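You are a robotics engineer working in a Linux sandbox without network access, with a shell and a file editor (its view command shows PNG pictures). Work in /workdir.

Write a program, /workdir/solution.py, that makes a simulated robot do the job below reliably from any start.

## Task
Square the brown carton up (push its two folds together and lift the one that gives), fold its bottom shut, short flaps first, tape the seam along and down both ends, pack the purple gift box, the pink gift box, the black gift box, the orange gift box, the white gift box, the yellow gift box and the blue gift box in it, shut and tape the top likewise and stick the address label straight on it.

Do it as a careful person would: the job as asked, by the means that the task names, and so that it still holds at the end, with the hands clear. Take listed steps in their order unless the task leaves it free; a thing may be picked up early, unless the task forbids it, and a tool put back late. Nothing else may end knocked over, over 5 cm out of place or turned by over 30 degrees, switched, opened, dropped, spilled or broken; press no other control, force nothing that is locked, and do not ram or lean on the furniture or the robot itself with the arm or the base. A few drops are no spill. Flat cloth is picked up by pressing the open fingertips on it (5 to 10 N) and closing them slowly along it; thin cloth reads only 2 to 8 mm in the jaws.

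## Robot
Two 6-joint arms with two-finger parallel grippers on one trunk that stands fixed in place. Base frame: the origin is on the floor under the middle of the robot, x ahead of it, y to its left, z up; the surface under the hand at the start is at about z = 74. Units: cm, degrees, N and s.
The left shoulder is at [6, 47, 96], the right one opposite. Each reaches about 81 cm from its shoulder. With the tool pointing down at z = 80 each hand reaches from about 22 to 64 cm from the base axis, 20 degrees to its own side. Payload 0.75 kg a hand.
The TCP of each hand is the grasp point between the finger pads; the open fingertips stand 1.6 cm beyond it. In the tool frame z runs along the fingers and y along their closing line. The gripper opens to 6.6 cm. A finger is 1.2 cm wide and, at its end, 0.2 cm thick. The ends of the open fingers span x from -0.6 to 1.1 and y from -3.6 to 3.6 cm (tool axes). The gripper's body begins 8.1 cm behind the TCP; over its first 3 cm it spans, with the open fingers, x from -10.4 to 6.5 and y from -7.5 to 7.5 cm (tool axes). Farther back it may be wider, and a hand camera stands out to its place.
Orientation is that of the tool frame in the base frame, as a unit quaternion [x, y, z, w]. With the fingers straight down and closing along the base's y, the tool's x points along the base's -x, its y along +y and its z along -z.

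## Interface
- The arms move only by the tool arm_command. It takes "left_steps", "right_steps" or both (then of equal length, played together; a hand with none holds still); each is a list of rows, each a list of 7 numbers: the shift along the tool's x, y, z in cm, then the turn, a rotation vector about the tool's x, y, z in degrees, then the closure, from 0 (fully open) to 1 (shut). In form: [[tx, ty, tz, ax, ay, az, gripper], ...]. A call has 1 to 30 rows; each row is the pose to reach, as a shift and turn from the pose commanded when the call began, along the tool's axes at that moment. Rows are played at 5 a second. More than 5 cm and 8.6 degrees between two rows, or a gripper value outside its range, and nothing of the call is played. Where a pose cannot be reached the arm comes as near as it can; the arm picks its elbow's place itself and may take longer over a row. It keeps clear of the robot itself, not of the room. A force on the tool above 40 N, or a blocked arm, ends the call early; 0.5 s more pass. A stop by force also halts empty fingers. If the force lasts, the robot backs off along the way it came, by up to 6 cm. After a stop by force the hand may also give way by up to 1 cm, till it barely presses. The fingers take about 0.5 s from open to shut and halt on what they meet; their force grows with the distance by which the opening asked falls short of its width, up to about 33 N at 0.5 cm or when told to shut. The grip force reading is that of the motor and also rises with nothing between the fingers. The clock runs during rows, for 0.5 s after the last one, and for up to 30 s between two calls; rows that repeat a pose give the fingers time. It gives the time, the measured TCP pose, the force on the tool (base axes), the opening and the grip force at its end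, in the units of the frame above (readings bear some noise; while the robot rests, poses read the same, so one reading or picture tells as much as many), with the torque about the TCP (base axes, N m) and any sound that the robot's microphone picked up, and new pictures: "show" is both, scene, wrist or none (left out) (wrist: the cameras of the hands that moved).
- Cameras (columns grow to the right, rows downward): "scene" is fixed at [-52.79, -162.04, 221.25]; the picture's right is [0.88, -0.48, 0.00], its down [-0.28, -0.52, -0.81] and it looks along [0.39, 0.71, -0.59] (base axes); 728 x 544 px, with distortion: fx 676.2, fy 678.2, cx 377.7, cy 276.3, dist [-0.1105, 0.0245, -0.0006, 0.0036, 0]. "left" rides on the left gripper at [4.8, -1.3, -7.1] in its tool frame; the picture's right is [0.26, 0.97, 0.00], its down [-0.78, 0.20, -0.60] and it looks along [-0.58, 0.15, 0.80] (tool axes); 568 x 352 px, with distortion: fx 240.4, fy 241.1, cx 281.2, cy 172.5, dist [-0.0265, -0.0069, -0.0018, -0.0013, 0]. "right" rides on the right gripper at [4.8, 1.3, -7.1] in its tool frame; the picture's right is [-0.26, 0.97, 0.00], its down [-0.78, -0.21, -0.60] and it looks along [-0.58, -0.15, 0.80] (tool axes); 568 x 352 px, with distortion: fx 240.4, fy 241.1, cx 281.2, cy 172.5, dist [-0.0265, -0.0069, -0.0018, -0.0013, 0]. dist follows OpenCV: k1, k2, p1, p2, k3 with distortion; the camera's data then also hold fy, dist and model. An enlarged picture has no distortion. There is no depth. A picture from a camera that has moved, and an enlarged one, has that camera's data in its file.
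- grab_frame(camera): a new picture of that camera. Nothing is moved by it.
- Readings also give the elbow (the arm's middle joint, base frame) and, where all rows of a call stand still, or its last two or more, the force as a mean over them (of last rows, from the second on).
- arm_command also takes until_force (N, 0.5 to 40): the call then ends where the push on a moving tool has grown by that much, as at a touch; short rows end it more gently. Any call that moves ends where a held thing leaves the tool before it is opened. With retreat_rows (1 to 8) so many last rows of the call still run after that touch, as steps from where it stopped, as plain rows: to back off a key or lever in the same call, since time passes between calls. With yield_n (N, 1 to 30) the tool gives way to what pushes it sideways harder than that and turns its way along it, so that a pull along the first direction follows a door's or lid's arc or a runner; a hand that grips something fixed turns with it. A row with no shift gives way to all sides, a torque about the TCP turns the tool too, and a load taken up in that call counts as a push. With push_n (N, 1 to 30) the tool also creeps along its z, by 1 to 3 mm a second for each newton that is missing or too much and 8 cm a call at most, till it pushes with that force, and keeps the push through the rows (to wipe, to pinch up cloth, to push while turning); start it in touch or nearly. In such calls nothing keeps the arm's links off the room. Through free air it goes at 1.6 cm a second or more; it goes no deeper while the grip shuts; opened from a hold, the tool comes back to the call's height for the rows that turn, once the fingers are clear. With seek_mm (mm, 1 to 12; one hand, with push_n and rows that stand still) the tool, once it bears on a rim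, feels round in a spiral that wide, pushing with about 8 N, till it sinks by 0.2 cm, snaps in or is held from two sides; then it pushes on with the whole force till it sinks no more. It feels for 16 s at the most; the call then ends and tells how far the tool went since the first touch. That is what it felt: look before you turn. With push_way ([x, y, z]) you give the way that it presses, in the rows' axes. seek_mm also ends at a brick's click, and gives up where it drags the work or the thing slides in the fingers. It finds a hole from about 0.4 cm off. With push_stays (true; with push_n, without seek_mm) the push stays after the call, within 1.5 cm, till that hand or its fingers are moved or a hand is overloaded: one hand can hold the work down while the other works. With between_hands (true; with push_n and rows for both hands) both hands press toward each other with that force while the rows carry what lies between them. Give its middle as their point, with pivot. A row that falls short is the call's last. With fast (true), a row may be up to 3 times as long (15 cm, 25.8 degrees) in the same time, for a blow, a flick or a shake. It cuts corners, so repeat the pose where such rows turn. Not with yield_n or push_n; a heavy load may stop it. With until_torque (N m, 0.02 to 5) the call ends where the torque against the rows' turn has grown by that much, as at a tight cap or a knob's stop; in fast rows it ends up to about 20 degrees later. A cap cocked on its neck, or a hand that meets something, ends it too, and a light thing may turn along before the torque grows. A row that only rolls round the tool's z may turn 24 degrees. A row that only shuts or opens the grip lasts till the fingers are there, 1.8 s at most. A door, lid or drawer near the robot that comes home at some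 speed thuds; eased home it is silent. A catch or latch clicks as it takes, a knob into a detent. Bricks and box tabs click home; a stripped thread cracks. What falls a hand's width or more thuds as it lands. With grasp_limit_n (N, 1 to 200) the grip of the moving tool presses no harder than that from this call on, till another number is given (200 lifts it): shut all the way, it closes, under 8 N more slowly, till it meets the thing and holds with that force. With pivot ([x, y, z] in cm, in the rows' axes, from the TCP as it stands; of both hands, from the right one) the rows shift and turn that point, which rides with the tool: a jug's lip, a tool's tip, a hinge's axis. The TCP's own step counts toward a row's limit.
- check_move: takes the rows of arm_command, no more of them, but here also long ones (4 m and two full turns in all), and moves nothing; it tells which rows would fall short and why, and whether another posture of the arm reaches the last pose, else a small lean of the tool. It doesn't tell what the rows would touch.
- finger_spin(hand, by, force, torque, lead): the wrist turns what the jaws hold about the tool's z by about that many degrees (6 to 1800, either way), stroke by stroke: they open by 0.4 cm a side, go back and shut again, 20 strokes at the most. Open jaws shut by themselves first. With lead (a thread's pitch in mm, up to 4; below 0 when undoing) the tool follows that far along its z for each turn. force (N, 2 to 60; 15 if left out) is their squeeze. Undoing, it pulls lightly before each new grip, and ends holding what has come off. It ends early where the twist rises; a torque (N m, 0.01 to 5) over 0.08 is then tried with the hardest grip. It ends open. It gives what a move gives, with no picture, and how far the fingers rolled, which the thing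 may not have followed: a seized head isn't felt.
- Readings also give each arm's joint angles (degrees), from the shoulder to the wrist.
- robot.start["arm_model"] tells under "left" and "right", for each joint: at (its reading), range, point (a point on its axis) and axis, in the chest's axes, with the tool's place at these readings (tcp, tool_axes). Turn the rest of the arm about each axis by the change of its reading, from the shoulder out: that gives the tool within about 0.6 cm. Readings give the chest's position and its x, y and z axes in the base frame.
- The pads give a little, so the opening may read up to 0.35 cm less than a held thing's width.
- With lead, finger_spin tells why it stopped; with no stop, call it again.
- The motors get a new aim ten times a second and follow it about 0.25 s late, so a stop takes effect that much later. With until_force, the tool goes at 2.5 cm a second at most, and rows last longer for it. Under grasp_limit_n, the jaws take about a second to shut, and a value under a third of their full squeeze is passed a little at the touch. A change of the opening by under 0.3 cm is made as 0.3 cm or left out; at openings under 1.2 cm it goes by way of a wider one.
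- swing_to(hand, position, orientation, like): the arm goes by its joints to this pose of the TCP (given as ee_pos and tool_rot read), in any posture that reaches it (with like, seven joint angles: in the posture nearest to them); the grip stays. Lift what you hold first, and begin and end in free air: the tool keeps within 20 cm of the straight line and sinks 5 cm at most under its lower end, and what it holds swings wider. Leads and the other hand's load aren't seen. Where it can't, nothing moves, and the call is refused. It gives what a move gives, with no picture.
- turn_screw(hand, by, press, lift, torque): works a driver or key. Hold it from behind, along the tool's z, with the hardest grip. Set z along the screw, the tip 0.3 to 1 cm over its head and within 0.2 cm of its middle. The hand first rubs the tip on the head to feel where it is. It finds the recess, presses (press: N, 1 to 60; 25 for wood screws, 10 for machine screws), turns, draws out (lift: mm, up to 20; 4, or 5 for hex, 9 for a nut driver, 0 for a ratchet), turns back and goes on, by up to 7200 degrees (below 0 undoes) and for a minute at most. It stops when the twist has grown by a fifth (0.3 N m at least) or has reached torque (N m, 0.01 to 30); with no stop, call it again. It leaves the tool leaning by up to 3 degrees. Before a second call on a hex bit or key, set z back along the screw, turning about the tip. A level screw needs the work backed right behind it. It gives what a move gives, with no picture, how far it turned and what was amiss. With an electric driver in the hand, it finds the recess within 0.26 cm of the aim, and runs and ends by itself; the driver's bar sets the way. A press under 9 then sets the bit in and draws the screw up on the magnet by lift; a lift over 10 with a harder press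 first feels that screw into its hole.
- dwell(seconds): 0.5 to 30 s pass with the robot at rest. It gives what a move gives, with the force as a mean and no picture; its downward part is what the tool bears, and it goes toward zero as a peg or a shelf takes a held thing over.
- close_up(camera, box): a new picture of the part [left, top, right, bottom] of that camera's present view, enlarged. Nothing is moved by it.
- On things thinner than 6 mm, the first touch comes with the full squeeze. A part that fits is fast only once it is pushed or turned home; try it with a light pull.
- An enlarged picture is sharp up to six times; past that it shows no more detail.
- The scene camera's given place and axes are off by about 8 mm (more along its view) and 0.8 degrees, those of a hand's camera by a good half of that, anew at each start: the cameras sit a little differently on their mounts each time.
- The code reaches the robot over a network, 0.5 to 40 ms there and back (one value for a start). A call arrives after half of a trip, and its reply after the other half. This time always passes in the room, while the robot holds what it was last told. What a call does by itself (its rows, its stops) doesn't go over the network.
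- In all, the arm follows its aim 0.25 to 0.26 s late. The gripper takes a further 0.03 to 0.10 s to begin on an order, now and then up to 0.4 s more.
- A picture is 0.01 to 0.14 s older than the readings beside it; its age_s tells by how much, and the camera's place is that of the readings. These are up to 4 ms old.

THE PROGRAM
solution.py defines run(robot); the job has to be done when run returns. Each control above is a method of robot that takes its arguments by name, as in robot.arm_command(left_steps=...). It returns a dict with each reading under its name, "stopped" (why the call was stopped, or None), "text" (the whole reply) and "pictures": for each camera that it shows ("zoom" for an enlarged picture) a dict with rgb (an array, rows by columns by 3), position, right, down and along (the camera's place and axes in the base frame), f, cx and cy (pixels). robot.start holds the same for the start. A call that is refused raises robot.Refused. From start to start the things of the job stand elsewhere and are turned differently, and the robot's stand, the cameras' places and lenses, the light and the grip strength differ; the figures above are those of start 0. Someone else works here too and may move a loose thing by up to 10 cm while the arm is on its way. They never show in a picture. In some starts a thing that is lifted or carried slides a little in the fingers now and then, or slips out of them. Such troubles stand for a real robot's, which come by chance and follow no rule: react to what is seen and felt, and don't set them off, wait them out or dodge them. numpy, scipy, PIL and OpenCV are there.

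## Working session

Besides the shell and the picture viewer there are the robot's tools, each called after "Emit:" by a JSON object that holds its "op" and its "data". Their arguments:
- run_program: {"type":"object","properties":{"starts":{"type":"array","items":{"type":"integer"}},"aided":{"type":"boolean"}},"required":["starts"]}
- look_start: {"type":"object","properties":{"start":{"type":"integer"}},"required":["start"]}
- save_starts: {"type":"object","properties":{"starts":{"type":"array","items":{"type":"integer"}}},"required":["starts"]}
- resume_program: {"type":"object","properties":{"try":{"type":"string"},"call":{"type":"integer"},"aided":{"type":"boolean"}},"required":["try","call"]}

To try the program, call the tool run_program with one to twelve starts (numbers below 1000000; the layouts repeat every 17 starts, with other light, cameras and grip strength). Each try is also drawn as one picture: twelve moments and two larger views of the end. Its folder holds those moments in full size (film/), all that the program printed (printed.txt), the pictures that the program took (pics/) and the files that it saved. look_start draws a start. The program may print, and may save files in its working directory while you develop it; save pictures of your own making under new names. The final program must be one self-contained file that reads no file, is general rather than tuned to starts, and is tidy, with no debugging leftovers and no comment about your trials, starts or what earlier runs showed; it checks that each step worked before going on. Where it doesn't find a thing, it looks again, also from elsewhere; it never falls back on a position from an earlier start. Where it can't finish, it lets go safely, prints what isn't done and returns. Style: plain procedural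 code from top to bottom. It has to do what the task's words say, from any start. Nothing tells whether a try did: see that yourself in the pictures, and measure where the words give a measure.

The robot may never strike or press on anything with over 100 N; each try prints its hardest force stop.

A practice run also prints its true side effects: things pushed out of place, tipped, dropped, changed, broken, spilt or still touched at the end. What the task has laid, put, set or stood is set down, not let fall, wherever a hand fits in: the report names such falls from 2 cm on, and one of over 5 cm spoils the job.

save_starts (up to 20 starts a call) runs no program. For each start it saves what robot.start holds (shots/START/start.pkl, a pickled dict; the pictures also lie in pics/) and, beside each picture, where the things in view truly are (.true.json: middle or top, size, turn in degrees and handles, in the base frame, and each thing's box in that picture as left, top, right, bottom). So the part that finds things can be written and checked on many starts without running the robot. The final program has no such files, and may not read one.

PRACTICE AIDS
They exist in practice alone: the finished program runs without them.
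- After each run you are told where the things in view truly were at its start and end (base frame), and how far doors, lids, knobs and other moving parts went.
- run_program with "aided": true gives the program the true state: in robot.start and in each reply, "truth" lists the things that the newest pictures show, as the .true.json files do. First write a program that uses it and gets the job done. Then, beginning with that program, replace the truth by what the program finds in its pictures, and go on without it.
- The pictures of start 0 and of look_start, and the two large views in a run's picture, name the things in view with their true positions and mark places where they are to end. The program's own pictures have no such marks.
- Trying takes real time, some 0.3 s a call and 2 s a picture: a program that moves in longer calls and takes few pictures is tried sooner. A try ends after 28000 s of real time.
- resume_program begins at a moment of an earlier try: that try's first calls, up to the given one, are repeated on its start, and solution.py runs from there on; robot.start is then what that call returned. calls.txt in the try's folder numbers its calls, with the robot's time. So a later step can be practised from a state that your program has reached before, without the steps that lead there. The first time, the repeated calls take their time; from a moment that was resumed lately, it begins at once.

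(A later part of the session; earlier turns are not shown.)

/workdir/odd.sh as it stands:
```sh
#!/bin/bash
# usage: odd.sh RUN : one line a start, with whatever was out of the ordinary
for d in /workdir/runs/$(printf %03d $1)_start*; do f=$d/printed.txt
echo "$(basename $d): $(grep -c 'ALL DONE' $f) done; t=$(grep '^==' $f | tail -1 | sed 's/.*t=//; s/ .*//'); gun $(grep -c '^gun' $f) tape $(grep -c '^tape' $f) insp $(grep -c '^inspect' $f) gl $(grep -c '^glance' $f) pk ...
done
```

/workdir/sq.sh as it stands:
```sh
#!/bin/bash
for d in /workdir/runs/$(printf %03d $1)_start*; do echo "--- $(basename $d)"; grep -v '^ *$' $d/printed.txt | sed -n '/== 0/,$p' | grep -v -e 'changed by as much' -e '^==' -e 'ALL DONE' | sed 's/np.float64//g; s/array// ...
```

Emit:
{"op": "run_program", "data": {"starts": [200,201,202,203,204,205,206,207,208,209], "aided": true}}

```text
start 200: the program ran to its end; ended at 941 s after 593 calls; force stops 0; side effects: none; picture: runs/123_start200/film.png
truly, at the start (base frame, cm): brown carton middle [35.3, 12.4, 74.2], turned -95.0 degrees; purple gift box middle [32.6, 39.8, 75.9], turned -39.0 degrees; brown carton inside top [30.8, 12.8, 82.8], turned -95.0 degrees; pink gift box middle [49.6, 48.6, 75.9], turned 112.0 degrees; black gift box middle [41.4, 31.1, 75.9], turned -146.0 degrees; orange gift box middle [26.4, 31.0, 75.9], turned -63.0 degrees; white gift box middle [37.0, -37.5, 75.9], turned 162.0 degrees; yellow gift box middle [53.9, -1.4, 75.9], turned -42.0 degrees; blue gift box middle [61.2, -40.1, 75.9], turned -97.0 degrees; address label middle [54.3, 33.0, 81.5], turned -81.0 degrees; label feeder middle [56.8, 33.4, 77.7], turned -81.0 degrees; brown carton back bottom flap middle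 [24.6, -3.7, 75.2], turned to 0.0 degrees (shut 90.0, open 0.0); brown carton back wall middle [33.9, -4.5, 75.2], turned to 178.0 degrees (shut 90.0, open 0.0); brown carton left wall middle [35.6, 15.9, 74.9], turned to 2.0 degrees (shut 90.0, open 0.0); brown carton right wall middle [33.6, -8.0, 74.5], turned to 2.0 degrees (shut 90.0, open 0.0); brown carton left top flap middle [44.5, 15.2, 74.9], turned to 0.0 degrees (shut 90.0, open 0.0)
truly, at the end (base frame, cm): brown carton middle [43.6, 3.1, 79.2], turned -49.0 degrees; address label middle [40.4, -0.5, 84.5], turned -140.0 degrees; brown carton left top flap middle [32.2, 3.3, 83.9], turned to 90.0 degrees (shut 90.0, open 0.0); red spring middle [31.7, -57.0, 75.0], turned -90.0 degrees; brown carton left wall middle [29.3, 6.4, 79.2], turned to 87.7 degrees (shut 90.0, open 0.0); brown carton front top flap middle [40.3, 0.3, 84.3], turned to 90.2 degrees (shut 90.0, open 0.0); tall bronze bearing middle [41.2, -57.0, 75.3], turned -90.0 degrees; label feeder middle [56.9, 33.4, 77.7], turned -81.0 degrees; red spring middle [31.7, -62.2, 75.0], turned -20.0 degrees; red tape gun middle [41.5, -24.5, 76.9], turned -6.0 degrees; low brass bearing middle [41.2, -63.0, 74.8], turned -87.0 degrees; red spring middle [31.7, -67.4, 75.0], turned 50.0 degrees; brown carton back top flap middle [34.2, -5.9, 84.3], turned to 90.2 degrees (shut 90.0, open 0.0); dark bearing cap middle [52.7, -57.5, 74.9], turned -87.0 degrees; dark bearing cap middle [41.2, -69.0, 74.9], turned -84.0 degrees; red spring middle [31.7, -72.6, 75.0], turned 120.0 degrees
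truly, parts that move: brown carton back bottom flap turns from 90 (shut) to 0 (open) degrees: 0 at the start, -4.6 to 90.6 on the way, 90 at the end; brown carton back wall turns from 90 (shut) to 0 (open) degrees: 178 at the start, 45 to 178 on the way, 92.3 at the end; brown carton left wall turns from 90 (shut) to 0 (open) degrees: 2 at the start, 2 to 135 on the way, 87.7 at the end; brown carton right wall turns from 90 (shut) to 0 (open) degrees: 2 at the start, 2 to 135 on the way, 87.7 at the end; brown carton left top flap turns from 90 (shut) to 0 (open) degrees: 0 at the start, 0 to 100.1 on the way, 90 at the end; brown carton back top flap turns from 90 (shut) to 0 (open) degrees: 0 at the start, -80 to 90.6 on the way, 90.2 at the end; brown carton front bottom flap turns from 90 (shut) to 0 (open) degrees: 0 at the start, -1.4 to 90.6 on the way, 90 at the end; brown carton left bottom flap turns from 90 (shut) to 0 (open) degrees: 0 at the start, 0 to 162 on the way, 89.7 at the end

start 201: the program ran to its end; ended at 1116 s after 719 calls; force stops 0; side effects: none; picture: runs/123_start201/film.png
truly, at the start (base frame, cm): purple gift box middle [57.9, 40.5, 75.9], turned -136.0 degrees; brown carton inside top [41.4, 2.6, 82.8], turned -89.0 degrees; pink gift box middle [43.4, 30.6, 75.9], turned -79.0 degrees; black gift box middle [35.3, 38.9, 75.9], turned 1.0 degrees; orange gift box middle [43.5, 44.0, 75.9], turned 94.0 degrees; white gift box middle [33.0, -46.1, 75.9], turned 173.0 degrees; yellow gift box middle [46.2, -47.7, 75.9], turned 86.0 degrees; blue gift box middle [57.9, -45.5, 75.9], turned 121.0 degrees; address label middle [62.5, 25.3, 81.5], turned -79.0 degrees; brown carton back bottom flap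 middle [36.8, -14.4, 75.2], turned to 0.0 degrees (shut 90.0, open 0.0); brown carton front bottom flap middle [36.5, 2.5, 74.2], turned to 0.0 degrees (shut 90.0, open 0.0); brown carton left bottom flap middle [36.9, 6.1, 74.9], turned to 0.0 degrees (shut 90.0, open 0.0); brown carton back wall middle [46.2, -14.3, 75.2], turned to 178.0 degrees (shut 90.0, open 0.0); brown carton left wall middle [45.9, 6.2, 74.9], turned to 2.0 degrees (shut 90.0, open 0.0); brown carton back top flap middle [55.5, -14.2, 75.2], turned to 0.0 degrees (shut 90.0, open 0.0); brown carton front top flap middle [55.3, 2.8, 74.2], turned to 0.0 degrees (shut 90.0, open 0.0)
truly, at the end (base frame, cm): brown carton middle [44.4, 4.8, 79.2], turned -45.0 degrees; address label middle [41.7, 0.7, 84.5], turned -136.0 degrees; brown carton left top flap middle [33.1, 4.1, 83.9], turned to 89.9 degrees (shut 90.0, open 0.0); brown carton left wall middle [29.9, 7.0, 79.2], turned to 87.8 degrees (shut 90.0, open 0.0); brown carton front top flap middle [41.4, 1.7, 84.3], turned to 90.1 degrees (shut 90.0, open 0.0); brown carton back wall middle [32.6, -7.9, 79.2], turned to 92.2 degrees (shut 90.0, open 0.0); red tape gun middle [47.7, -33.2, 76.9], turned -3.0 degrees; brown carton back top flap middle [35.7, -4.9, 84.3], turned to 90.2 degrees (shut 90.0, open 0.0); brown carton right top flap middle [44.0, -7.3, 83.0], turned to 101.9 degrees (shut 90.0, open 0.0); label feeder middle [65.1, 25.8, 77.7], turned -79.0 degrees; brown carton right wall middle [47.1, -10.2, 79.2], turned to 87.8 degrees (shut 90.0, open 0.0); red spring middle [36.7, -62.0, 75.0], turned -90.0 degrees; tall bronze bearing middle [46.2, -62.0, 75.3], turned -90.0 degrees; red spring middle [36.7, -67.2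, 75.0], turned -20.0 degrees
truly, parts that move: brown carton back bottom flap turns from 90 (shut) to 0 (open) degrees: 0 at the start, -3.4 to 90.6 on the way, 90 at the end; brown carton front bottom flap turns from 90 (shut) to 0 (open) degrees: 0 at the start, -0.4 to 90.6 on the way, 90 at the end; brown carton left bottom flap turns from 90 (shut) to 0 (open) degrees: 0 at the start, 0 to 162.3 on the way, 89.7 at the end; brown carton back wall turns from 90 (shut) to 0 (open) degrees: 178 at the start, 45 to 178 on the way, 92.2 at the end; brown carton left wall turns from 90 (shut) to 0 (open) degrees: 2 at the start, 2 to 135 on the way, 87.8 at the end; brown carton back top flap turns from 90 (shut) to 0 (open) degrees: 0 at the start, -80.3 to 90.6 on the way, 90.2 at the end; brown carton front top flap turns from 90 (shut) to 0 (open) degrees: 0 at the start, -78.3 to 90.3 on the way, 90.1 at the end; brown carton right bottom flap turns from 90 (shut) to 0 (open) degrees: -0 at the start, -0 to 163.4 on the way, 89.7 at the end

start 202: the program ran to its end; ended at 1028 s after 660 calls; force stops 0; side effects: none; picture: runs/123_start202/film.png
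truly, at the start (base frame, cm): brown carton middle [40.7, 11.8, 74.2], turned -62.0 degrees; purple gift box middle [44.2, 43.7, 75.9], turned 147.0 degrees; brown carton inside top [36.7, 9.8, 82.8], turned -62.0 degrees; pink gift box middle [31.4, 39.9, 75.9], turned -76.0 degrees; black gift box middle [35.4, 30.9, 75.9], turned 38.0 degrees; orange gift box middle [43.5, 31.7, 75.9], turned -176.0 degrees; white gift box middle [56.0, -49.5, 75.9], turned 161.0 degrees; yellow gift box middle [36.6, -50.0, 75.9], turned 69.0 degrees; blue gift box middle [75.6, -32.7, 75.9], turned -15.0 degrees; address label middle [61.0, 25.4, 81.5], turned -52.0 degrees; brown carton left wall middle [39.0, 14.9, 74.9], turned to 2.0 degrees (shut 90.0, open 0.0); brown carton left top flap middle [47.0, 19.1, 74.9], turned to 0.0 degrees (shut 90.0, open 0.0); brown carton front top flap middle [49.0, 16.1, 74.2], turned to 0.0 degrees (shut 90.0, open 0.0); brown carton left bottom flap middle [31.1, 10.8, 74.9], turned to 0.0 degrees (shut 90.0, open 0.0); brown carton back bottom flap middle [40.2, -7.6, 75.2], turned to 0.0 degrees (shut 90.0, open 0.0); brown carton front bottom flap middle [32.3, 7.5, 74.2], turned to 0.0 degrees (shut 90.0, open 0.0)
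truly, at the end (base frame, cm): brown carton middle [43.4, 2.8, 79.2], turned -49.0 degrees; address label middle [39.6, -0.5, 84.5], turned -138.0 degrees; brown carton left top flap middle [32.0, 2.9, 83.9], turned to 89.9 degrees (shut 90.0, open 0.0); brown carton left wall middle [29.0, 6.0, 79.2], turned to 87.8 degrees (shut 90.0, open 0.0); brown carton front top flap middle [40.1, 0.0, 84.3], turned to 90.2 degrees (shut 90.0, open 0.0); red tape gun middle [46.5, -31.2, 76.9], turned -22.0 degrees; red spring middle [36.7, -62.0, 75.0], turned -90.0 degrees; label feeder middle [63.1, 27.0, 77.7], turned -52.0 degrees; brown carton back top flap middle [34.0, -6.3, 84.3], turned to 90.2 degrees (shut 90.0, open 0.0); tall bronze bearing middle [46.2, -62.0, 75.3], turned -90.0 degrees; red spring middle [36.7, -67.2, 75.0], turned -20.0 degrees; brown carton right top flap middle [42.2, -9.2, 83.0], turned to 102.3 degrees (shut 90.0, open 0.0); brown carton back wall middle [30.7, -9.1, 79.2], turned to 92.2 degrees (shut 90.0, open 0.0); red spring middle [36.7, -72.4, 75.0], turned 50.0 degrees; low brass bearing middle [46.2, -68.0, 74.8], turned -87.0 degrees; brown carton right wall middle [45.1, -12.3, 79.2], turned to 87.8 degrees (shut 90.0, open 0.0)
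truly, parts that move: brown carton left wall turns from 90 (shut) to 0 (open) degrees: 2 at the start, 2 to 135 on the way, 87.8 at the end; brown carton left top flap turns from 90 (shut) to 0 (open) degrees: 0 at the start, 0 to 100.2 on the way, 89.9 at the end; brown carton front top flap turns from 90 (shut) to 0 (open) degrees: 0 at the start, -78 to 90.3 on the way, 90.2 at the end; brown carton left bottom flap turns from 90 (shut) to 0 (open) degrees: 0 at the start, 0 to 161.9 on the way, 89.7 at the end; brown carton back bottom flap turns from 90 (shut) to 0 (open) degrees: 0 at the start, -4.2 to 90.6 on the way, 90 at the end; brown carton front bottom flap turns from 90 (shut) to 0 (open) degrees: 0 at the start, -1.4 to 90.6 on the way, 90 at the end; brown carton back wall turns from 90 (shut) to 0 (open) degrees: 178 at the start, 45 to 178 on the way, 92.2 at the end; brown carton back top flap turns from 90 (shut) to 0 (open) degrees: 0 at the start, -78.9 to 90.6 on the way, 90.2 at the end

start 203: the program ran to its end; ended at 944 s after 612 calls; force stops 0; side effects: none; picture: runs/123_start203/film.png
truly, at the start (base frame, cm): brown carton middle [41.7, 14.0, 74.2], turned -99.0 degrees; purple gift box middle [33.9, 35.4, 75.9], turned 133.0 degrees; brown carton inside top [37.3, 14.7, 82.8], turned -99.0 degrees; pink gift box middle [23.8, 7.2, 75.9], turned -96.0 degrees; black gift box middle [44.5, 51.4, 75.9], turned -22.0 degrees; orange gift box middle [29.5, 48.3, 75.9], turned -25.0 degrees; white gift box middle [72.1, -32.2, 75.9], turned 28.0 degrees; yellow gift box middle [51.0, -40.5, 75.9], turned 69.0 degrees; blue gift box middle [61.6, -37.9, 75.9], turned 155.0 degrees; address label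 middle [62.4, 30.8, 81.5], turned -97.0 degrees; brown carton left wall middle [42.3, 17.4, 74.9], turned to 2.0 degrees (shut 90.0, open 0.0); brown carton left bottom flap middle [33.4, 18.9, 74.9], turned to 0.0 degrees (shut 90.0, open 0.0); brown carton front bottom flap middle [32.5, 15.5, 74.2], turned to 0.0 degrees (shut 90.0, open 0.0); brown carton left top flap middle [51.2, 16.0, 74.9], turned to 0.0 degrees (shut 90.0, open 0.0); brown carton back bottom flap middle [29.7, -1.2, 75.2], turned to 0.0 degrees (shut 90.0, open 0.0); brown carton right bottom flap middle [29.5, -4.8, 74.5], turned to -0.0 degrees (shut 90.0, open 0.0)
truly, at the end (base frame, cm): brown carton middle [42.4, 2.7, 79.2], turned -48.0 degrees; address label middle [38.9, -1.0, 84.5], turned -139.0 degrees; brown carton left top flap middle [31.0, 2.7, 83.9], turned to 89.9 degrees (shut 90.0, open 0.0); red tape gun middle [39.5, -24.7, 76.9], turned 0.0 degrees; brown carton left wall middle [28.0, 5.8, 79.2], turned to 87.7 degrees (shut 90.0, open 0.0); brown carton front top flap middle [39.2, -0.1, 84.3], turned to 90.1 degrees (shut 90.0, open 0.0); brown carton back top flap middle [33.1, -6.4, 84.3], turned to 90.1 degrees (shut 90.0, open 0.0); brown carton back wall middle [29.8, -9.3, 79.2], turned to 92.3 degrees (shut 90.0, open 0.0); brown carton right top flap middle [41.3, -9.3, 83.0], turned to 102.2 degrees (shut 90.0, open 0.0); brown carton right wall middle [44.2, -12.4, 79.2], turned to 87.7 degrees (shut 90.0, open 0.0); red spring middle [31.7, -57.0, 75.0], turned -90.0 degrees; label feeder middle [65.0, 30.4, 77.7], turned -97.0 degrees; tall bronze bearing middle [41.2, -57.0, 75.3], turned -90.0 degrees; brown carton back bottom flap middle [33.1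, -6.4, 74.2], turned to 90.0 degrees (shut 90.0, open 0.0); red spring middle [31.7, -62.2, 75.0], turned -20.0 degrees; low brass bearing middle [41.2, -63.0, 74.8], turned -87.0 degrees
truly, parts that move: brown carton left wall turns from 90 (shut) to 0 (open) degrees: 2 at the start, 2 to 135 on the way, 87.7 at the end; brown carton left bottom flap turns from 90 (shut) to 0 (open) degrees: 0 at the start, 0 to 162.9 on the way, 89.7 at the end; brown carton front bottom flap turns from 90 (shut) to 0 (open) degrees: 0 at the start, -1.5 to 90.6 on the way, 90 at the end; brown carton left top flap turns from 90 (shut) to 0 (open) degrees: 0 at the start, 0 to 100.1 on the way, 89.9 at the end; brown carton back bottom flap turns from 90 (shut) to 0 (open) degrees: 0 at the start, -4.6 to 90.6 on the way, 90 at the end; brown carton right bottom flap turns from 90 (shut) to 0 (open) degrees: -0 at the start, -0 to 163.3 on the way, 89.7 at the end; brown carton back wall turns from 90 (shut) to 0 (open) degrees: 178 at the start, 45 to 178 on the way, 92.3 at the end; brown carton right wall turns from 90 (shut) to 0 (open) degrees: 2 at the start, 2 to 135 on the way, 87.7 at the end

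start 204: the program ran to its end; ended at 1008 s after 618 calls; force stops 2, the hardest at 41 N; side effects: none; picture: runs/123_start204/film.png
truly, at the start (base frame, cm): brown carton middle [34.0, 2.6, 74.2], turned -77.0 degrees; purple gift box middle [23.3, 26.1, 75.9], turned -62.0 degrees; brown carton inside top [29.6, 1.6, 82.8], turned -77.0 degrees; pink gift box middle [35.7, 21.8, 75.9], turned -55.0 degrees; black gift box middle [25.1, 36.5, 75.9], turned -173.0 degrees; orange gift box middle [33.1, 44.6, 75.9], turned 172.0 degrees; white gift box middle [57.9, -38.8, 75.9], turned 178.0 degrees; yellow gift box middle [51.6, -47.1, 75.9], turned 105.0 degrees; blue gift box middle [41.3, -46.8, 75.9], turned -99.0 degrees; address label middle [48.1, 31.0, 81.5], turned -94.0 degrees; label feeder middle [50.7, 30.8, 77.7], turned -94.0 degrees; brown carton left top flap middle [41.9, 8.1, 74.9], turned to 0.0 degrees (shut 90.0, open 0.0); brown carton left wall middle [33.2, 6.1, 74.9], turned to 2.0 degrees (shut 90.0, open 0.0); brown carton back bottom flap middle [28.7, -16.0, 75.2], turned to 0.0 degrees (shut 90.0, open 0.0); brown carton front top flap middle [43.1, 4.8, 74.2], turned to 0.0 degrees (shut 90.0, open 0.0); brown carton front bottom flap middle [24.8, 0.5, 74.2], turned to 0.0 degrees (shut 90.0, open 0.0)
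truly, at the end (base frame, cm): brown carton middle [45.3, 3.8, 79.2], turned -48.0 degrees; address label middle [41.3, 0.8, 84.5], turned -138.0 degrees; label feeder middle [50.7, 30.8, 77.7], turned -94.0 degrees; red tape gun middle [36.5, -33.9, 76.9], turned -8.0 degrees; brown carton left top flap middle [34.0, 3.8, 83.9], turned to 89.9 degrees (shut 90.0, open 0.0); brown carton left wall middle [30.9, 6.9, 79.2], turned to 87.8 degrees (shut 90.0, open 0.0); brown carton front top flap middle [42.1, 1.0, 84.3], turned to 90.2 degrees (shut 90.0, open 0.0); red spring middle [26.7, -62.0, 75.0], turned -90.0 degrees; tall bronze bearing middle [36.2, -62.0, 75.3], turned -90.0 degrees; brown carton back top flap middle [36.1, -5.3, 84.3], turned to 90.2 degrees (shut 90.0, open 0.0); red spring middle [26.7, -67.2, 75.0], turned -20.0 degrees; low brass bearing middle [36.2, -68.0, 74.8], turned -87.0 degrees; dark bearing cap middle [47.7, -62.5, 74.9], turned -87.0 degrees; brown carton right top flap middle [44.3, -8.2, 83.0], turned to 101.7 degrees (shut 90.0, open 0.0); red spring middle [26.7, -72.4, 75.0], turned 50.0 degrees; brown carton back wall middle [32.8, -8.2, 79.2], turned to 92.2 degrees (shut 90.0, open 0.0)
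truly, parts that move: brown carton left top flap turns from 90 (shut) to 0 (open) degrees: 0 at the start, 0 to 100 on the way, 89.9 at the end; brown carton left wall turns from 90 (shut) to 0 (open) degrees: 2 at the start, 2 to 135 on the way, 87.8 at the end; brown carton back bottom flap turns from 90 (shut) to 0 (open) degrees: 0 at the start, -5.9 to 90.6 on the way, 90 at the end; brown carton front top flap turns from 90 (shut) to 0 (open) degrees: 0 at the start, -78.7 to 90.3 on the way, 90.2 at the end; brown carton front bottom flap turns from 90 (shut) to 0 (open) degrees: 0 at the start, -2 to 90.6 on the way, 90 at the end; brown carton back wall turns from 90 (shut) to 0 (open) degrees: 178 at the start, 45 to 178 on the way, 92.2 at the end; brown carton left bottom flap turns from 90 (shut) to 0 (open) degrees: 0 at the start, 0 to 161.8 on the way, 89.7 at the end; brown carton right wall turns from 90 (shut) to 0 (open) degrees: 2 at the start, 2 to 135 on the way, 87.8 at the end

start 205: the program ran to its end; ended at 1021 s after 634 calls; force stops 0; side effects: none; picture: runs/123_start205/film.png
truly, at the start (base frame, cm): brown carton middle [40.5, 0.0, 74.2], turned -88.0 degrees; purple gift box middle [39.5, 37.2, 75.9], turned 177.0 degrees; brown carton inside top [36.1, -0.2, 82.8], turned -88.0 degrees; pink gift box middle [30.2, 45.6, 75.9], turned 7.0 degrees; black gift box middle [40.0, 18.0, 75.9], turned -179.0 degrees; orange gift box middle [39.1, 26.9, 75.9], turned -58.0 degrees; white gift box middle [36.0, -53.7, 75.9], turned 112.0 degrees; yellow gift box middle [46.6, -52.8, 75.9], turned 26.0 degrees; blue gift box middle [65.2, -34.3, 75.9], turned 8.0 degrees; address label middle [58.0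, 26.2, 81.5], turned -123.0 degrees; brown carton left wall middle [40.4, 3.5, 74.9], turned to 2.0 degrees (shut 90.0, open 0.0); brown carton left bottom flap middle [31.4, 3.2, 74.9], turned to 0.0 degrees (shut 90.0, open 0.0); brown carton back bottom flap middle [31.7, -17.3, 75.2], turned to 0.0 degrees (shut 90.0, open 0.0); brown carton left top flap middle [49.4, 3.8, 74.9], turned to 0.0 degrees (shut 90.0, open 0.0); brown carton right bottom flap middle [32.3, -20.8, 74.5], turned to -0.0 degrees (shut 90.0, open 0.0); brown carton back wall middle [41.1, -17.0, 75.2], turned to 178.0 degrees (shut 90.0, open 0.0)
truly, at the end (base frame, cm): brown carton middle [44.5, 4.6, 79.2], turned -49.0 degrees; address label middle [41.4, 1.5, 84.5], turned -139.0 degrees; brown carton left top flap middle [33.1, 4.7, 83.9], turned to 90.0 degrees (shut 90.0, open 0.0); brown carton left wall middle [30.1, 7.9, 79.2], turned to 87.7 degrees (shut 90.0, open 0.0); brown carton front top flap middle [41.2, 1.8, 84.3], turned to 90.2 degrees (shut 90.0, open 0.0); red tape gun middle [43.1, -39.3, 76.9], turned 8.0 degrees; label feeder middle [60.2, 24.7, 77.7], turned -123.0 degrees; brown carton back wall middle [31.8, -7.2, 79.2], turned to 92.3 degrees (shut 90.0, open 0.0); brown carton back top flap middle [35.1, -4.4, 84.3], turned to 90.2 degrees (shut 90.0, open 0.0); brown carton right top flap middle [43.2, -7.4, 83.2], turned to 100.2 degrees (shut 90.0, open 0.0); brown carton right wall middle [46.1, -10.5, 79.2], turned to 87.7 degrees (shut 90.0, open 0.0); brown carton back bottom flap middle [35.1, -4.4, 74.2], turned to 90.0 degrees (shut 90.0, open 0.0); red spring middle [31.7, -67.0, 75.0], turned -90.0 degrees
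truly, parts that move: brown carton left wall turns from 90 (shut) to 0 (open) degrees: 2 at the start, 2 to 135 on the way, 87.7 at the end; brown carton left bottom flap turns from 90 (shut) to 0 (open) degrees: 0 at the start, 0 to 162.6 on the way, 89.7 at the end; brown carton back bottom flap turns from 90 (shut) to 0 (open) degrees: 0 at the start, -4.4 to 90.5 on the way, 90 at the end; brown carton left top flap turns from 90 (shut) to 0 (open) degrees: 0 at the start, 0 to 100.1 on the way, 90 at the end; brown carton right bottom flap turns from 90 (shut) to 0 (open) degrees: -0 at the start, -0 to 163.6 on the way, 89.7 at the end; brown carton back wall turns from 90 (shut) to 0 (open) degrees: 178 at the start, 45 to 178 on the way, 92.3 at the end; brown carton right wall turns from 90 (shut) to 0 (open) degrees: 2 at the start, 2 to 135 on the way, 87.7 at the end; brown carton front bottom flap turns from 90 (shut) to 0 (open) degrees: 0 at the start, 0 to 90.5 on the way, 90 at the end

start 206: the program ran to its end; ended at 1025 s after 647 calls; force stops 0; side effects: none; picture: runs/123_start206/film.png
truly, at the start (base frame, cm): purple gift box middle [31.8, 29.1, 75.9], turned -179.0 degrees; brown carton inside top [30.6, 10.3, 82.8], turned -87.0 degrees; pink gift box middle [31.4, 37.2, 75.9], turned -99.0 degrees; black gift box middle [55.4, 19.5, 75.9], turned -118.0 degrees; orange gift box middle [27.0, 49.0, 75.9], turned -161.0 degrees; white gift box middle [31.1, -44.7, 75.9], turned 70.0 degrees; yellow gift box middle [57.7, -18.4, 75.9], turned -91.0 degrees; blue gift box middle [53.0, -41.2, 75.9], turned -175.0 degrees; address label middle [44.8, 34.6, 81.5], turned -102.0 degrees; brown carton back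 wall middle [35.8, -6.5, 75.2], turned to 178.0 degrees (shut 90.0, open 0.0); brown carton left wall middle [34.9, 14.0, 74.9], turned to 2.0 degrees (shut 90.0, open 0.0); brown carton right wall middle [36.0, -10.0, 74.5], turned to 2.0 degrees (shut 90.0, open 0.0); brown carton back bottom flap middle [26.5, -6.9, 75.2], turned to 0.0 degrees (shut 90.0, open 0.0); brown carton left top flap middle [43.9, 14.4, 74.9], turned to 0.0 degrees (shut 90.0, open 0.0); brown carton left bottom flap middle [25.9, 13.6, 74.9], turned to 0.0 degrees (shut 90.0, open 0.0); label feeder middle [47.4, 34.0, 77.7], turned -102.0 degrees
truly, at the end (base frame, cm): brown carton middle [43.3, 3.9, 79.2], turned -48.0 degrees; address label middle [39.9, 0.5, 84.5], turned -141.0 degrees; label feeder middle [47.6, 33.9, 77.7], turned -102.0 degrees; brown carton left top flap middle [31.9, 3.8, 83.9], turned to 90.0 degrees (shut 90.0, open 0.0); brown carton left wall middle [28.9, 6.9, 79.2], turned to 87.8 degrees (shut 90.0, open 0.0); brown carton front top flap middle [40.1, 1.0, 84.3], turned to 90.3 degrees (shut 90.0, open 0.0); brown carton back wall middle [30.8, -8.2, 79.2], turned to 92.2 degrees (shut 90.0, open 0.0); brown carton back top flap middle [34.0, -5.3, 84.3], turned to 90.2 degrees (shut 90.0, open 0.0); red tape gun middle [47.5, -29.8, 76.9], turned 1.0 degrees; brown carton right top flap middle [42.3, -8.2, 83.1], turned to 101.5 degrees (shut 90.0, open 0.0); red spring middle [31.7, -57.0, 75.0], turned -90.0 degrees; brown carton right wall middle [45.2, -11.2, 79.2], turned to 87.8 degrees (shut 90.0, open 0.0); tall bronze bearing middle [41.2, -57.0, 75.3], turned -90.0 degrees; red spring middle [31.7, -62.2, 75.0], turned -20.0 degrees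; low brass bearing middle [41.2, -63.0, 74.8], turned -87.0 degrees; red spring middle [31.7, -67.4, 75.0], turned 50.0 degrees
truly, parts that move: brown carton back wall turns from 90 (shut) to 0 (open) degrees: 178 at the start, 45 to 178 on the way, 92.2 at the end; brown carton left wall turns from 90 (shut) to 0 (open) degrees: 2 at the start, 2 to 135 on the way, 87.8 at the end; brown carton right wall turns from 90 (shut) to 0 (open) degrees: 2 at the start, 2 to 135 on the way, 87.8 at the end; brown carton back bottom flap turns from 90 (shut) to 0 (open) degrees: 0 at the start, -4.6 to 90.5 on the way, 90 at the end; brown carton left top flap turns from 90 (shut) to 0 (open) degrees: 0 at the start, 0 to 100.1 on the way, 90 at the end; brown carton left bottom flap turns from 90 (shut) to 0 (open) degrees: 0 at the start, 0 to 162.2 on the way, 89.7 at the end; brown carton back top flap turns from 90 (shut) to 0 (open) degrees: 0 at the start, -80.4 to 90.6 on the way, 90.2 at the end; brown carton front top flap turns from 90 (shut) to 0 (open) degrees: 0 at the start, -77.8 to 90.3 on the way, 90.3 at the end

start 207: the program ran to its end; ended at 928 s after 603 calls; force stops 0; side effects: none; picture: runs/123_start207/film.png
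truly, at the start (base frame, cm): brown carton middle [44.7, 7.5, 74.2], turned -90.0 degrees; purple gift box middle [29.1, 28.2, 75.9], turned 43.0 degrees; brown carton inside top [40.2, 7.5, 82.8], turned -90.0 degrees; pink gift box middle [43.8, 35.4, 75.9], turned 57.0 degrees; black gift box middle [47.3, 26.9, 75.9], turned 132.0 degrees; orange gift box middle [38.2, 45.4, 75.9], turned -161.0 degrees; white gift box middle [40.8, -47.3, 75.9], turned -148.0 degrees; yellow gift box middle [50.3, -52.8, 75.9], turned 74.0 degrees; blue gift box middle [66.9, -32.2, 75.9], turned 7.0 degrees; address label middle [56.2, 31.0, 81.5], turned -90.0 degrees; brown carton back bottom flap middle [35.3, -9.5, 75.2], turned to 0.0 degrees (shut 90.0, open 0.0); brown carton right bottom flap middle [35.7, -13.0, 74.5], turned to -0.0 degrees (shut 90.0, open 0.0); brown carton back wall middle [44.7, -9.5, 75.2], turned to 178.0 degrees (shut 90.0, open 0.0); brown carton right wall middle [44.7, -13.0, 74.5], turned to 2.0 degrees (shut 90.0, open 0.0); brown carton left bottom flap middle [35.7, 11.0, 74.9], turned to 0.0 degrees (shut 90.0, open 0.0); brown carton front bottom flap middle [35.3, 7.5, 74.2], turned to 0.0 degrees (shut 90.0, open 0.0)
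truly, at the end (base frame, cm): brown carton middle [43.4, 2.7, 79.2], turned -48.0 degrees; address label middle [39.7, -1.2, 84.5], turned -138.0 degrees; brown carton left top flap middle [31.8, 2.6, 83.9], turned to 89.9 degrees (shut 90.0, open 0.0); brown carton left wall middle [28.8, 5.8, 79.2], turned to 89.5 degrees (shut 90.0, open 0.0); brown carton front top flap middle [40.2, -0.2, 84.3], turned to 90.2 degrees (shut 90.0, open 0.0); brown carton back wall middle [30.7, -9.1, 79.2], turned to 90.5 degrees (shut 90.0, open 0.0); brown carton back top flap middle [33.9, -6.2, 84.3], turned to 90.2 degrees (shut 90.0, open 0.0); label feeder middle [58.8, 31.0, 77.7], turned -90.0 degrees; red tape gun middle [47.3, -32.8, 76.9], turned 3.0 degrees; brown carton right top flap middle [42.4, -9.1, 83.0], turned to 102.3 degrees (shut 90.0, open 0.0); brown carton right wall middle [45.3, -12.2, 79.2], turned to 89.5 degrees (shut 90.0, open 0.0); brown carton back bottom flap middle [33.9, -6.2, 74.2], turned to 90.0 degrees (shut 90.0, open 0.0); red spring middle [36.7, -62.0, 75.0], turned -90.0 degrees; tall bronze bearing middle [46.2, -62.0, 75.3], turned -90.0 degrees; red spring middle [36.7, -67.2, 75.0], turned -20.0 degrees
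truly, parts that move: brown carton back bottom flap turns from 90 (shut) to 0 (open) degrees: 0 at the start, -4.5 to 90.7 on the way, 90 at the end; brown carton right bottom flap turns from 90 (shut) to 0 (open) degrees: -0 at the start, -0 to 163.4 on the way, 89.7 at the end; brown carton back wall turns from 90 (shut) to 0 (open) degrees: 178 at the start, 45 to 178 on the way, 90.5 at the end; brown carton right wall turns from 90 (shut) to 0 (open) degrees: 2 at the start, 2 to 135 on the way, 89.5 at the end; brown carton left bottom flap turns from 90 (shut) to 0 (open) degrees: 0 at the start, 0 to 162.9 on the way, 89.7 at the end; brown carton front bottom flap turns from 90 (shut) to 0 (open) degrees: 0 at the start, 0 to 90.7 on the way, 90 at the end; brown carton left wall turns from 90 (shut) to 0 (open) degrees: 2 at the start, 2 to 135 on the way, 89.5 at the end; brown carton left top flap turns from 90 (shut) to 0 (open) degrees: 0 at the start, 0 to 100.1 on the way, 89.9 at the end

start 208: the program ran to its end; ended at 1208 s after 769 calls; force stops 0; side effects: none; picture: runs/123_start208/film.png
truly, at the start (base frame, cm): purple gift box middle [34.4, 19.1, 75.9], turned -100.0 degrees; brown carton inside top [45.2, 2.5, 82.8], turned -90.0 degrees; pink gift box middle [53.7, 35.1, 75.9], turned -176.0 degrees; black gift box middle [50.8, 21.8, 75.9], turned -122.0 degrees; orange gift box middle [42.2, 23.1, 75.9], turned -117.0 degrees; white gift box middle [42.0, -54.1, 75.9], turned 75.0 degrees; yellow gift box middle [56.1, -57.3, 75.9], turned -148.0 degrees; blue gift box middle [68.8, -55.2, 75.9], turned 67.0 degrees; address label middle [61.2, 26.0, 81.5], turned -90.0 degrees; brown carton back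 bottom flap middle [40.3, -14.5, 75.2], turned to 0.0 degrees (shut 90.0, open 0.0); brown carton right bottom flap middle [40.7, -18.0, 74.5], turned to -0.0 degrees (shut 90.0, open 0.0); brown carton left bottom flap middle [40.7, 6.0, 74.9], turned to 0.0 degrees (shut 90.0, open 0.0); brown carton back wall middle [49.7, -14.5, 75.2], turned to 178.0 degrees (shut 90.0, open 0.0); brown carton right wall middle [49.7, -18.0, 74.5], turned to 2.0 degrees (shut 90.0, open 0.0); brown carton front bottom flap middle [40.3, 2.5, 74.2], turned to 0.0 degrees (shut 90.0, open 0.0); brown carton left wall middle [49.7, 6.0, 74.9], turned to 2.0 degrees (shut 90.0, open 0.0)
truly, at the end (base frame, cm): brown carton middle [44.2, 1.5, 79.2], turned -54.0 degrees; address label middle [40.4, -1.8, 84.5], turned -145.0 degrees; brown carton left top flap middle [32.9, 2.6, 83.9], turned to 89.9 degrees (shut 90.0, open 0.0); brown carton left wall middle [30.2, 6.0, 79.2], turned to 87.7 degrees (shut 90.0, open 0.0); brown carton front top flap middle [40.7, -1.0, 84.3], turned to 90.1 degrees (shut 90.0, open 0.0); label feeder middle [63.7, 26.0, 77.7], turned -90.0 degrees; brown carton back top flap middle [34.0, -6.7, 84.3], turned to 90.2 degrees (shut 90.0, open 0.0); brown carton right top flap middle [41.9, -10.4, 83.0], turned to 102.4 degrees (shut 90.0, open 0.0); brown carton back wall middle [30.5, -9.2, 79.2], turned to 92.3 degrees (shut 90.0, open 0.0); brown carton right wall middle [44.5, -13.7, 79.2], turned to 87.7 degrees (shut 90.0, open 0.0); brown carton back bottom flap middle [34.0, -6.7, 74.2], turned to 90.0 degrees (shut 90.0, open 0.0); red tape gun middle [52.5, -37.4, 76.9], turned 3.0 degrees
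truly, parts that move: brown carton back bottom flap turns from 90 (shut) to 0 (open) degrees: 0 at the start, -4.1 to 90.5 on the way, 90 at the end; brown carton right bottom flap turns from 90 (shut) to 0 (open) degrees: -0 at the start, -0 to 163.6 on the way, 89.7 at the end; brown carton left bottom flap turns from 90 (shut) to 0 (open) degrees: 0 at the start, 0 to 162.8 on the way, 89.7 at the end; brown carton back wall turns from 90 (shut) to 0 (open) degrees: 178 at the start, 45 to 178 on the way, 92.3 at the end; brown carton right wall turns from 90 (shut) to 0 (open) degrees: 2 at the start, 2 to 135 on the way, 87.7 at the end; brown carton front bottom flap turns from 90 (shut) to 0 (open) degrees: 0 at the start, -1.5 to 90.5 on the way, 90 at the end; brown carton left wall turns from 90 (shut) to 0 (open) degrees: 2 at the start, 2 to 135 on the way, 87.7 at the end; brown carton left top flap turns from 90 (shut) to 0 (open) degrees: 0 at the start, 0 to 100.1 on the way, 89.9 at the end

start 209: the program ran to its end; ended at 668 s after 408 calls; force stops 0; side effects: none; picture: runs/123_start209/film.png
truly, at the start (base frame, cm): purple gift box middle [26.6, 20.2, 75.9], turned -87.0 degrees; brown carton inside top [35.2, 2.5, 82.8], turned -90.0 degrees; pink gift box middle [24.4, 28.7, 75.9], turned 148.0 degrees; black gift box middle [58.2, 0.0, 75.9], turned -158.0 degrees; orange gift box middle [38.0, 39.8, 75.9], turned -177.0 degrees; white gift box middle [43.0, -51.0, 75.9], turned -14.0 degrees; yellow gift box middle [32.4, -56.6, 75.9], turned 162.0 degrees; blue gift box middle [55.4, -55.3, 75.9], turned 118.0 degrees; address label middle [51.2, 26.0, 81.5], turned -90.0 degrees; brown carton left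 bottom flap middle [30.7, 6.0, 74.9], turned to 0.0 degrees (shut 90.0, open 0.0); brown carton left wall middle [39.7, 6.0, 74.9], turned to 2.0 degrees (shut 90.0, open 0.0); brown carton front bottom flap middle [30.3, 2.5, 74.2], turned to 0.0 degrees (shut 90.0, open 0.0); brown carton left top flap middle [48.7, 6.0, 74.9], turned to 0.0 degrees (shut 90.0, open 0.0); brown carton back bottom flap middle [30.3, -14.5, 75.2], turned to 0.0 degrees (shut 90.0, open 0.0); brown carton right bottom flap middle [30.7, -18.0, 74.5], turned to -0.0 degrees (shut 90.0, open 0.0); brown carton front top flap middle [49.1, 2.5, 74.2], turned to 0.0 degrees (shut 90.0, open 0.0)
truly, at the end (base frame, cm): brown carton middle [30.1, -9.0, 87.6], turned -44.0 degrees; purple gift box middle [26.6, 20.2, 75.9], turned -87.0 degrees; brown carton inside top [36.1, -2.8, 92.1], turned -44.0 degrees; black gift box middle [51.6, 41.7, 75.9], turned 174.0 degrees; orange gift box middle [38.0, 39.8, 75.9], turned -177.0 degrees; white gift box middle [43.0, -51.0, 75.9], turned -14.0 degrees; yellow gift box middle [32.4, -56.6, 75.9], turned 162.0 degrees; blue gift box middle [55.4, -55.3, 75.9], turned 118.0 degrees; address label middle [51.2, 26.0, 81.5], turned -90.0 degrees; brown carton front bottom flap middle [33.1, -5.9, 92.7], turned to 90.5 degrees (shut 90.0, open 0.0); red tape gun middle [41.9, -37.6, 76.9], turned 3.0 degrees; brown carton right bottom flap middle [42.2, -8.5, 91.5], turned to 101.1 degrees (shut 90.0, open 0.0); brown carton right wall middle [45.1, -11.5, 87.6], turned to 87.7 degrees (shut 90.0, open 0.0); brown carton front top flap middle [30.1, -9.0, 78.3], turned to -0.1 degrees (shut 90.0, open 0.0); brown carton right top flap middle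 [45.1, -11.5, 78.7], turned to 0.0 degrees (shut 90.0, open 0.0); brown carton back bottom flap middle [39.7, -0.1, 92.7], turned to 89.9 degrees (shut 90.0, open 0.0)
truly, parts that move: brown carton left bottom flap turns from 90 (shut) to 0 (open) degrees: 0 at the start, 0 to 162.4 on the way, 101 at the end; brown carton left wall turns from 90 (shut) to 0 (open) degrees: 2 at the start, 2 to 135 on the way, 87.7 at the end; brown carton front bottom flap turns from 90 (shut) to 0 (open) degrees: 0 at the start, -1.4 to 90.6 on the way, 90.5 at the end; brown carton left top flap turns from 90 (shut) to 0 (open) degrees: 0 at the start, 0 to 0 on the way, 0 at the end; brown carton back bottom flap turns from 90 (shut) to 0 (open) degrees: 0 at the start, -4.4 to 90.6 on the way, 89.9 at the end; brown carton right bottom flap turns from 90 (shut) to 0 (open) degrees: -0 at the start, -0 to 163.4 on the way, 101.1 at the end; brown carton front top flap turns from 90 (shut) to 0 (open) degrees: 0 at the start, -0.1 to 0 on the way, -0.1 at the end; brown carton back wall turns from 90 (shut) to 0 (open) degrees: 178 at the start, 45 to 178 on the way, 92.3 at the end
```

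```bash
cd /workdir; ./odd.sh 123
```

```text
123_start200: 1 done; t=933; gun 10 tape 4 insp 10 gl 14 pk 7 | lies [-0.1 -0.1 -0.2 3.7] 0.56  
123_start201: 1 done; t=1108; gun 18 tape 10 insp 13 gl 18 pk 7 | lies [-0.1 -0.2 0.1 4.7] 0.53  
123_start202: 1 done; t=1019; gun 10 tape 4 insp 10 gl 14 pk 7 | lies [0.5 0.1 0.4 5.2] 0.6  
123_start203: 1 done; t=935; gun 10 tape 5 insp 13 gl 14 pk 7 | lies [ 0.4 0.3 -0.4 5.8] 0.42  
123_start204: 1 done; t=999; gun 10 tape 6 insp 12 gl 14 pk 7 | lies [1.3 0.3 0.2 5.3] 0.68   in row 4 (left hand): the force on the tool passed its limit at 40 N ; in row 4 (left hand): the force on the tool passed its limit at 41 N ;
123_start205: 1 done; t=1013; gun 11 tape 4 insp 11 gl 14 pk 7 | lies [ 0.5 -0.5 -0.5 5.3] 0.61  stopped: out of reach;stopped: out of reach;
123_start206: 1 done; t=1016; gun 15 tape 4 insp 10 gl 16 pk 7 | lies [ 0.6 -0.2 -2.9 6.4] 0.64  
123_start207: 1 done; t=920; gun 10 tape 4 insp 11 gl 14 pk 7 | lies [-1.6 0.4 -2.1 -4.8] 0.49  
123_start208: 1 done; t=1198; gun 24 tape 14 insp 12 gl 20 pk 7 | lies [ 0.4 0. -1.1 4.8] 0.62  
123_start209: 0 done; t=264; gun 17 tape 15 insp 6 gl 9 pk 0 |  TROUBLE 398 the tape would not stick all along ['whole', 'tape_shut'];
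```

```bash
cd /workdir; grep -v '^ *$' runs/123_start209/printed.txt | sed -n '/== 4/,$p' | sed 's/np.float64//g; s/  */ /g' | cut -c1-130
```

```text
== 4 fold_long_flaps t=264 CHECKPOINT 138
gun [145.7 0.4 1.3 -0.1 -0.2] 0.5 0.18
gun [131.6 0.7 1.1 -0.3 0. ] 0.2 0.74
gun [131.6 0.8 1.2 -0. 0. ] 8.0 0.0
gun [131.8 0.9 1.2 0. 0.1] 1.5 0.43
glance [ 36.7 -2.2 -50.5 1.4 91. 90.4 106.4 107.2] 0.77
glance [ 36.6 -2.1 -50.4 2.3 79. 78.9 106.6 106.6] 0.7
glance [ 36.5 -2.3 -50.4 2.1 88.3 92.7 106.6 106.8] 0.63
gun [130. 0.8 1.3 0. -1.1] 0.6 0.66
gun [126.9 1.2 1.3 -0.4 -2.1] 0.4 0.32
inspect [ 36.7 -2.6 -48.3 1.9 87.7 88.5 106.5 107.1] [(0.67)]
tape [0.53 0.52 0.53 0.54 0.54 0.52 0.51 0.51 0. 0. 0.15 0.23]
tape [0.53 0.52 0.53 0.54 0.54 0.52 0.51 0.51 0. 0. 0.15 0.23]
tape [0.53 0.52 0.53 0.54 0.54 0.52 0.51 0.51 0. 0. 0.15 0.48]
tape [0.53 0.52 0.53 0.54 0.54 0.52 0.51 0.51 0. 0. 0.15 0.48]
tape [0.53 0.52 0.53 0.54 0.54 0.52 0.51 0.51 0. 0. 0.2 0.48]
gun [145.4 0.5 1.5 0.1 -0.2] 0.4 0.2
gun [130.7 0.8 1.3 -0.3 -0.2] 0.2 0.71
gun [129.3 0.9 1.3 0. 0. ] 8.0 0.0
gun [130.4 0.8 1.2 0. 0.1] 2.1 0.43
glance [ 36.8 -2.4 -47.9 1.9 88.3 89.8 106.3 107.1] 0.8
glance [ 36.6 -2.5 -48.1 1.8 88.7 89.4 106.5 107.6] 0.7
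glance [ 36.6 -2.6 -48.2 1.4 88.6 93.2 106.5 106.9] 0.66
gun [128.3 1. 1.5 -0.4 -1. ] 0.5 0.75
gun [125.4 1. 1.2 -0.3 -0.6] 0.4 0.31
inspect [ 36.7 -2.9 -46.4 2. 88.8 88.3 106.4 106.9] [(0.62)]
tape [0.52 0.53 0.52 0.54 0.54 0.52 0.52 0.51 0. 0. 0.3 0.21]
tape [0.52 0.53 0.52 0.54 0.54 0.52 0.52 0.51 0.45 0. 0.3 0.21]
tape [0.52 0.53 0.52 0.54 0.54 0.52 0.52 0.52 0.45 0. 0.42 0.45]
tape [0.52 0.53 0.52 0.54 0.54 0.52 0.52 0.52 0.45 0. 0.42 0.45]
tape [0.52 0.53 0.52 0.54 0.54 0.52 0.52 0.52 0.45 0. 0.42 0.45]
gun [132.8 0.8 1.2 -0.3 0. ] 0.2 0.71
gun [133.7 0.8 1.2 -0. 0.1] 1.7 0.58
gun [132.8 0.8 1.2 0. 0. ] 8.0 0.0
glance [ 36.9 -2.7 -46.3 1.8 89.2 89.7 106.3 107. ] 0.73
glance [ 36.7 -2.8 -46. 2.1 88.7 88.3 106.4 108.1] 0.6
glance [ 36.7 -2.9 -46.5 1.4 88.6 92.8 106.4 106.3] 0.7
gun [131.3 0.9 1.4 -0.3 -1.1] 0.6 0.74
gun [129.7 1.1 1.2 -0.3 -1.1] 0.4 0.29
inspect [ 36.9 -3.1 -44.9 2. 91.7 88.4 106.1 106.9] [(0.7)]
tape [0.53 0.53 0.54 0.55 0.55 0.53 0.52 0.53 0. 0. 0.28 0.2 ]
tape [0.53 0.53 0.54 0.55 0.55 0.53 0.52 0.53 0.51 0. 0.28 0.2 ]
tape [0.53 0.53 0.54 0.55 0.55 0.53 0.52 0.53 0.51 0. 0.4 0.43]
tape [0.53 0.53 0.54 0.55 0.55 0.53 0.52 0.53 0.51 0. 0.4 0.43]
tape [0.53 0.53 0.54 0.55 0.55 0.53 0.52 0.53 0.51 0. 0.4 0.43]
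TROUBLE 398 the tape would not stick all along ['whole', 'tape_shut']
CHECKPOINT 398
```

```bash
cd /workdir && wc -l src/*.py && cat parts.txt && cat mk.sh && ls runs | tail -15 && cat odd.sh sum.sh
```

```text
   124 src/base.py
   114 src/carton.py
   146 src/dev.py
   124 src/flaps.py
   233 src/gifts.py
   154 src/label.py
    44 src/main.py
   208 src/motion.py
   126 src/motion0.py
   216 src/motion1.py
    91 src/pack.py
   214 src/room.py
   257 src/setup.py
    54 src/shapes.py
   362 src/survey.py
   281 src/tape.py
   248 src/vision.py
  2996 total
src/base.py src/motion.py src/room.py src/vision.py src/shapes.py src/survey.py src/gifts.py src/carton.py src/setup.py src/flaps.py src/tape.py src/pack.py src/label.py src/main.py
#!/bin/bash
# usage: mk.sh files...   (dev build: final sources + dev helpers + the given files)
cd /workdir; cat $(cat parts.txt) src/dev.py "$@" > /workdir/solution.py && python3 -m py_compile /workdir/solution.py && wc -l /workdir/solution.py
120_start16
120_start5
120_start6
121_start114
122_start114
123_start200
123_start201
123_start202
123_start203
123_start204
123_start205
123_start206
123_start207
123_start208
123_start209
#!/bin/bash
# usage: odd.sh RUN : one line a start, with whatever was out of the ordinary
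for d in /workdir/runs/$(printf %03d $1)_start*; do f=$d/printed.txt
echo "$(basename $d): $(grep -c 'ALL DONE' $f) done; t=$(grep '^==' $f | tail -1 | sed 's/.*t=//; s/ .*//'); gun $(grep -c '^gun' $f) tape $(grep -c '^tape' $f) insp $(grep -c '^inspect' $f) gl $(grep -c '^glance' $f) pk $(grep -c '^packed' $f) | $(grep '^lies' $f | sed 's/  */ /g' | tr '\n' ' ') $(grep -E '^(stopped|LOST|While|TROUBLE|Traceback)' $f | grep -v 'changed by as much' | sed 's/stopped: stopped//; s/(the readings.*//; s/; the commanded.*//' | cut -c1-170 | tr '\n' ';')"
done
#!/bin/bash
# usage: sum.sh RUN [lines] [width]: the tail of each start's print-out
for d in /workdir/runs/$(printf %03d $1)_start*; do echo "--- $(basename $d)"; grep -v '^ *$' $d/printed.txt | sed 's/np.float64//g; s/  */ /g; s/CHECKPOINT /ck/' | tail -${2:-4} | cut -c1-${3:-200}; done
```

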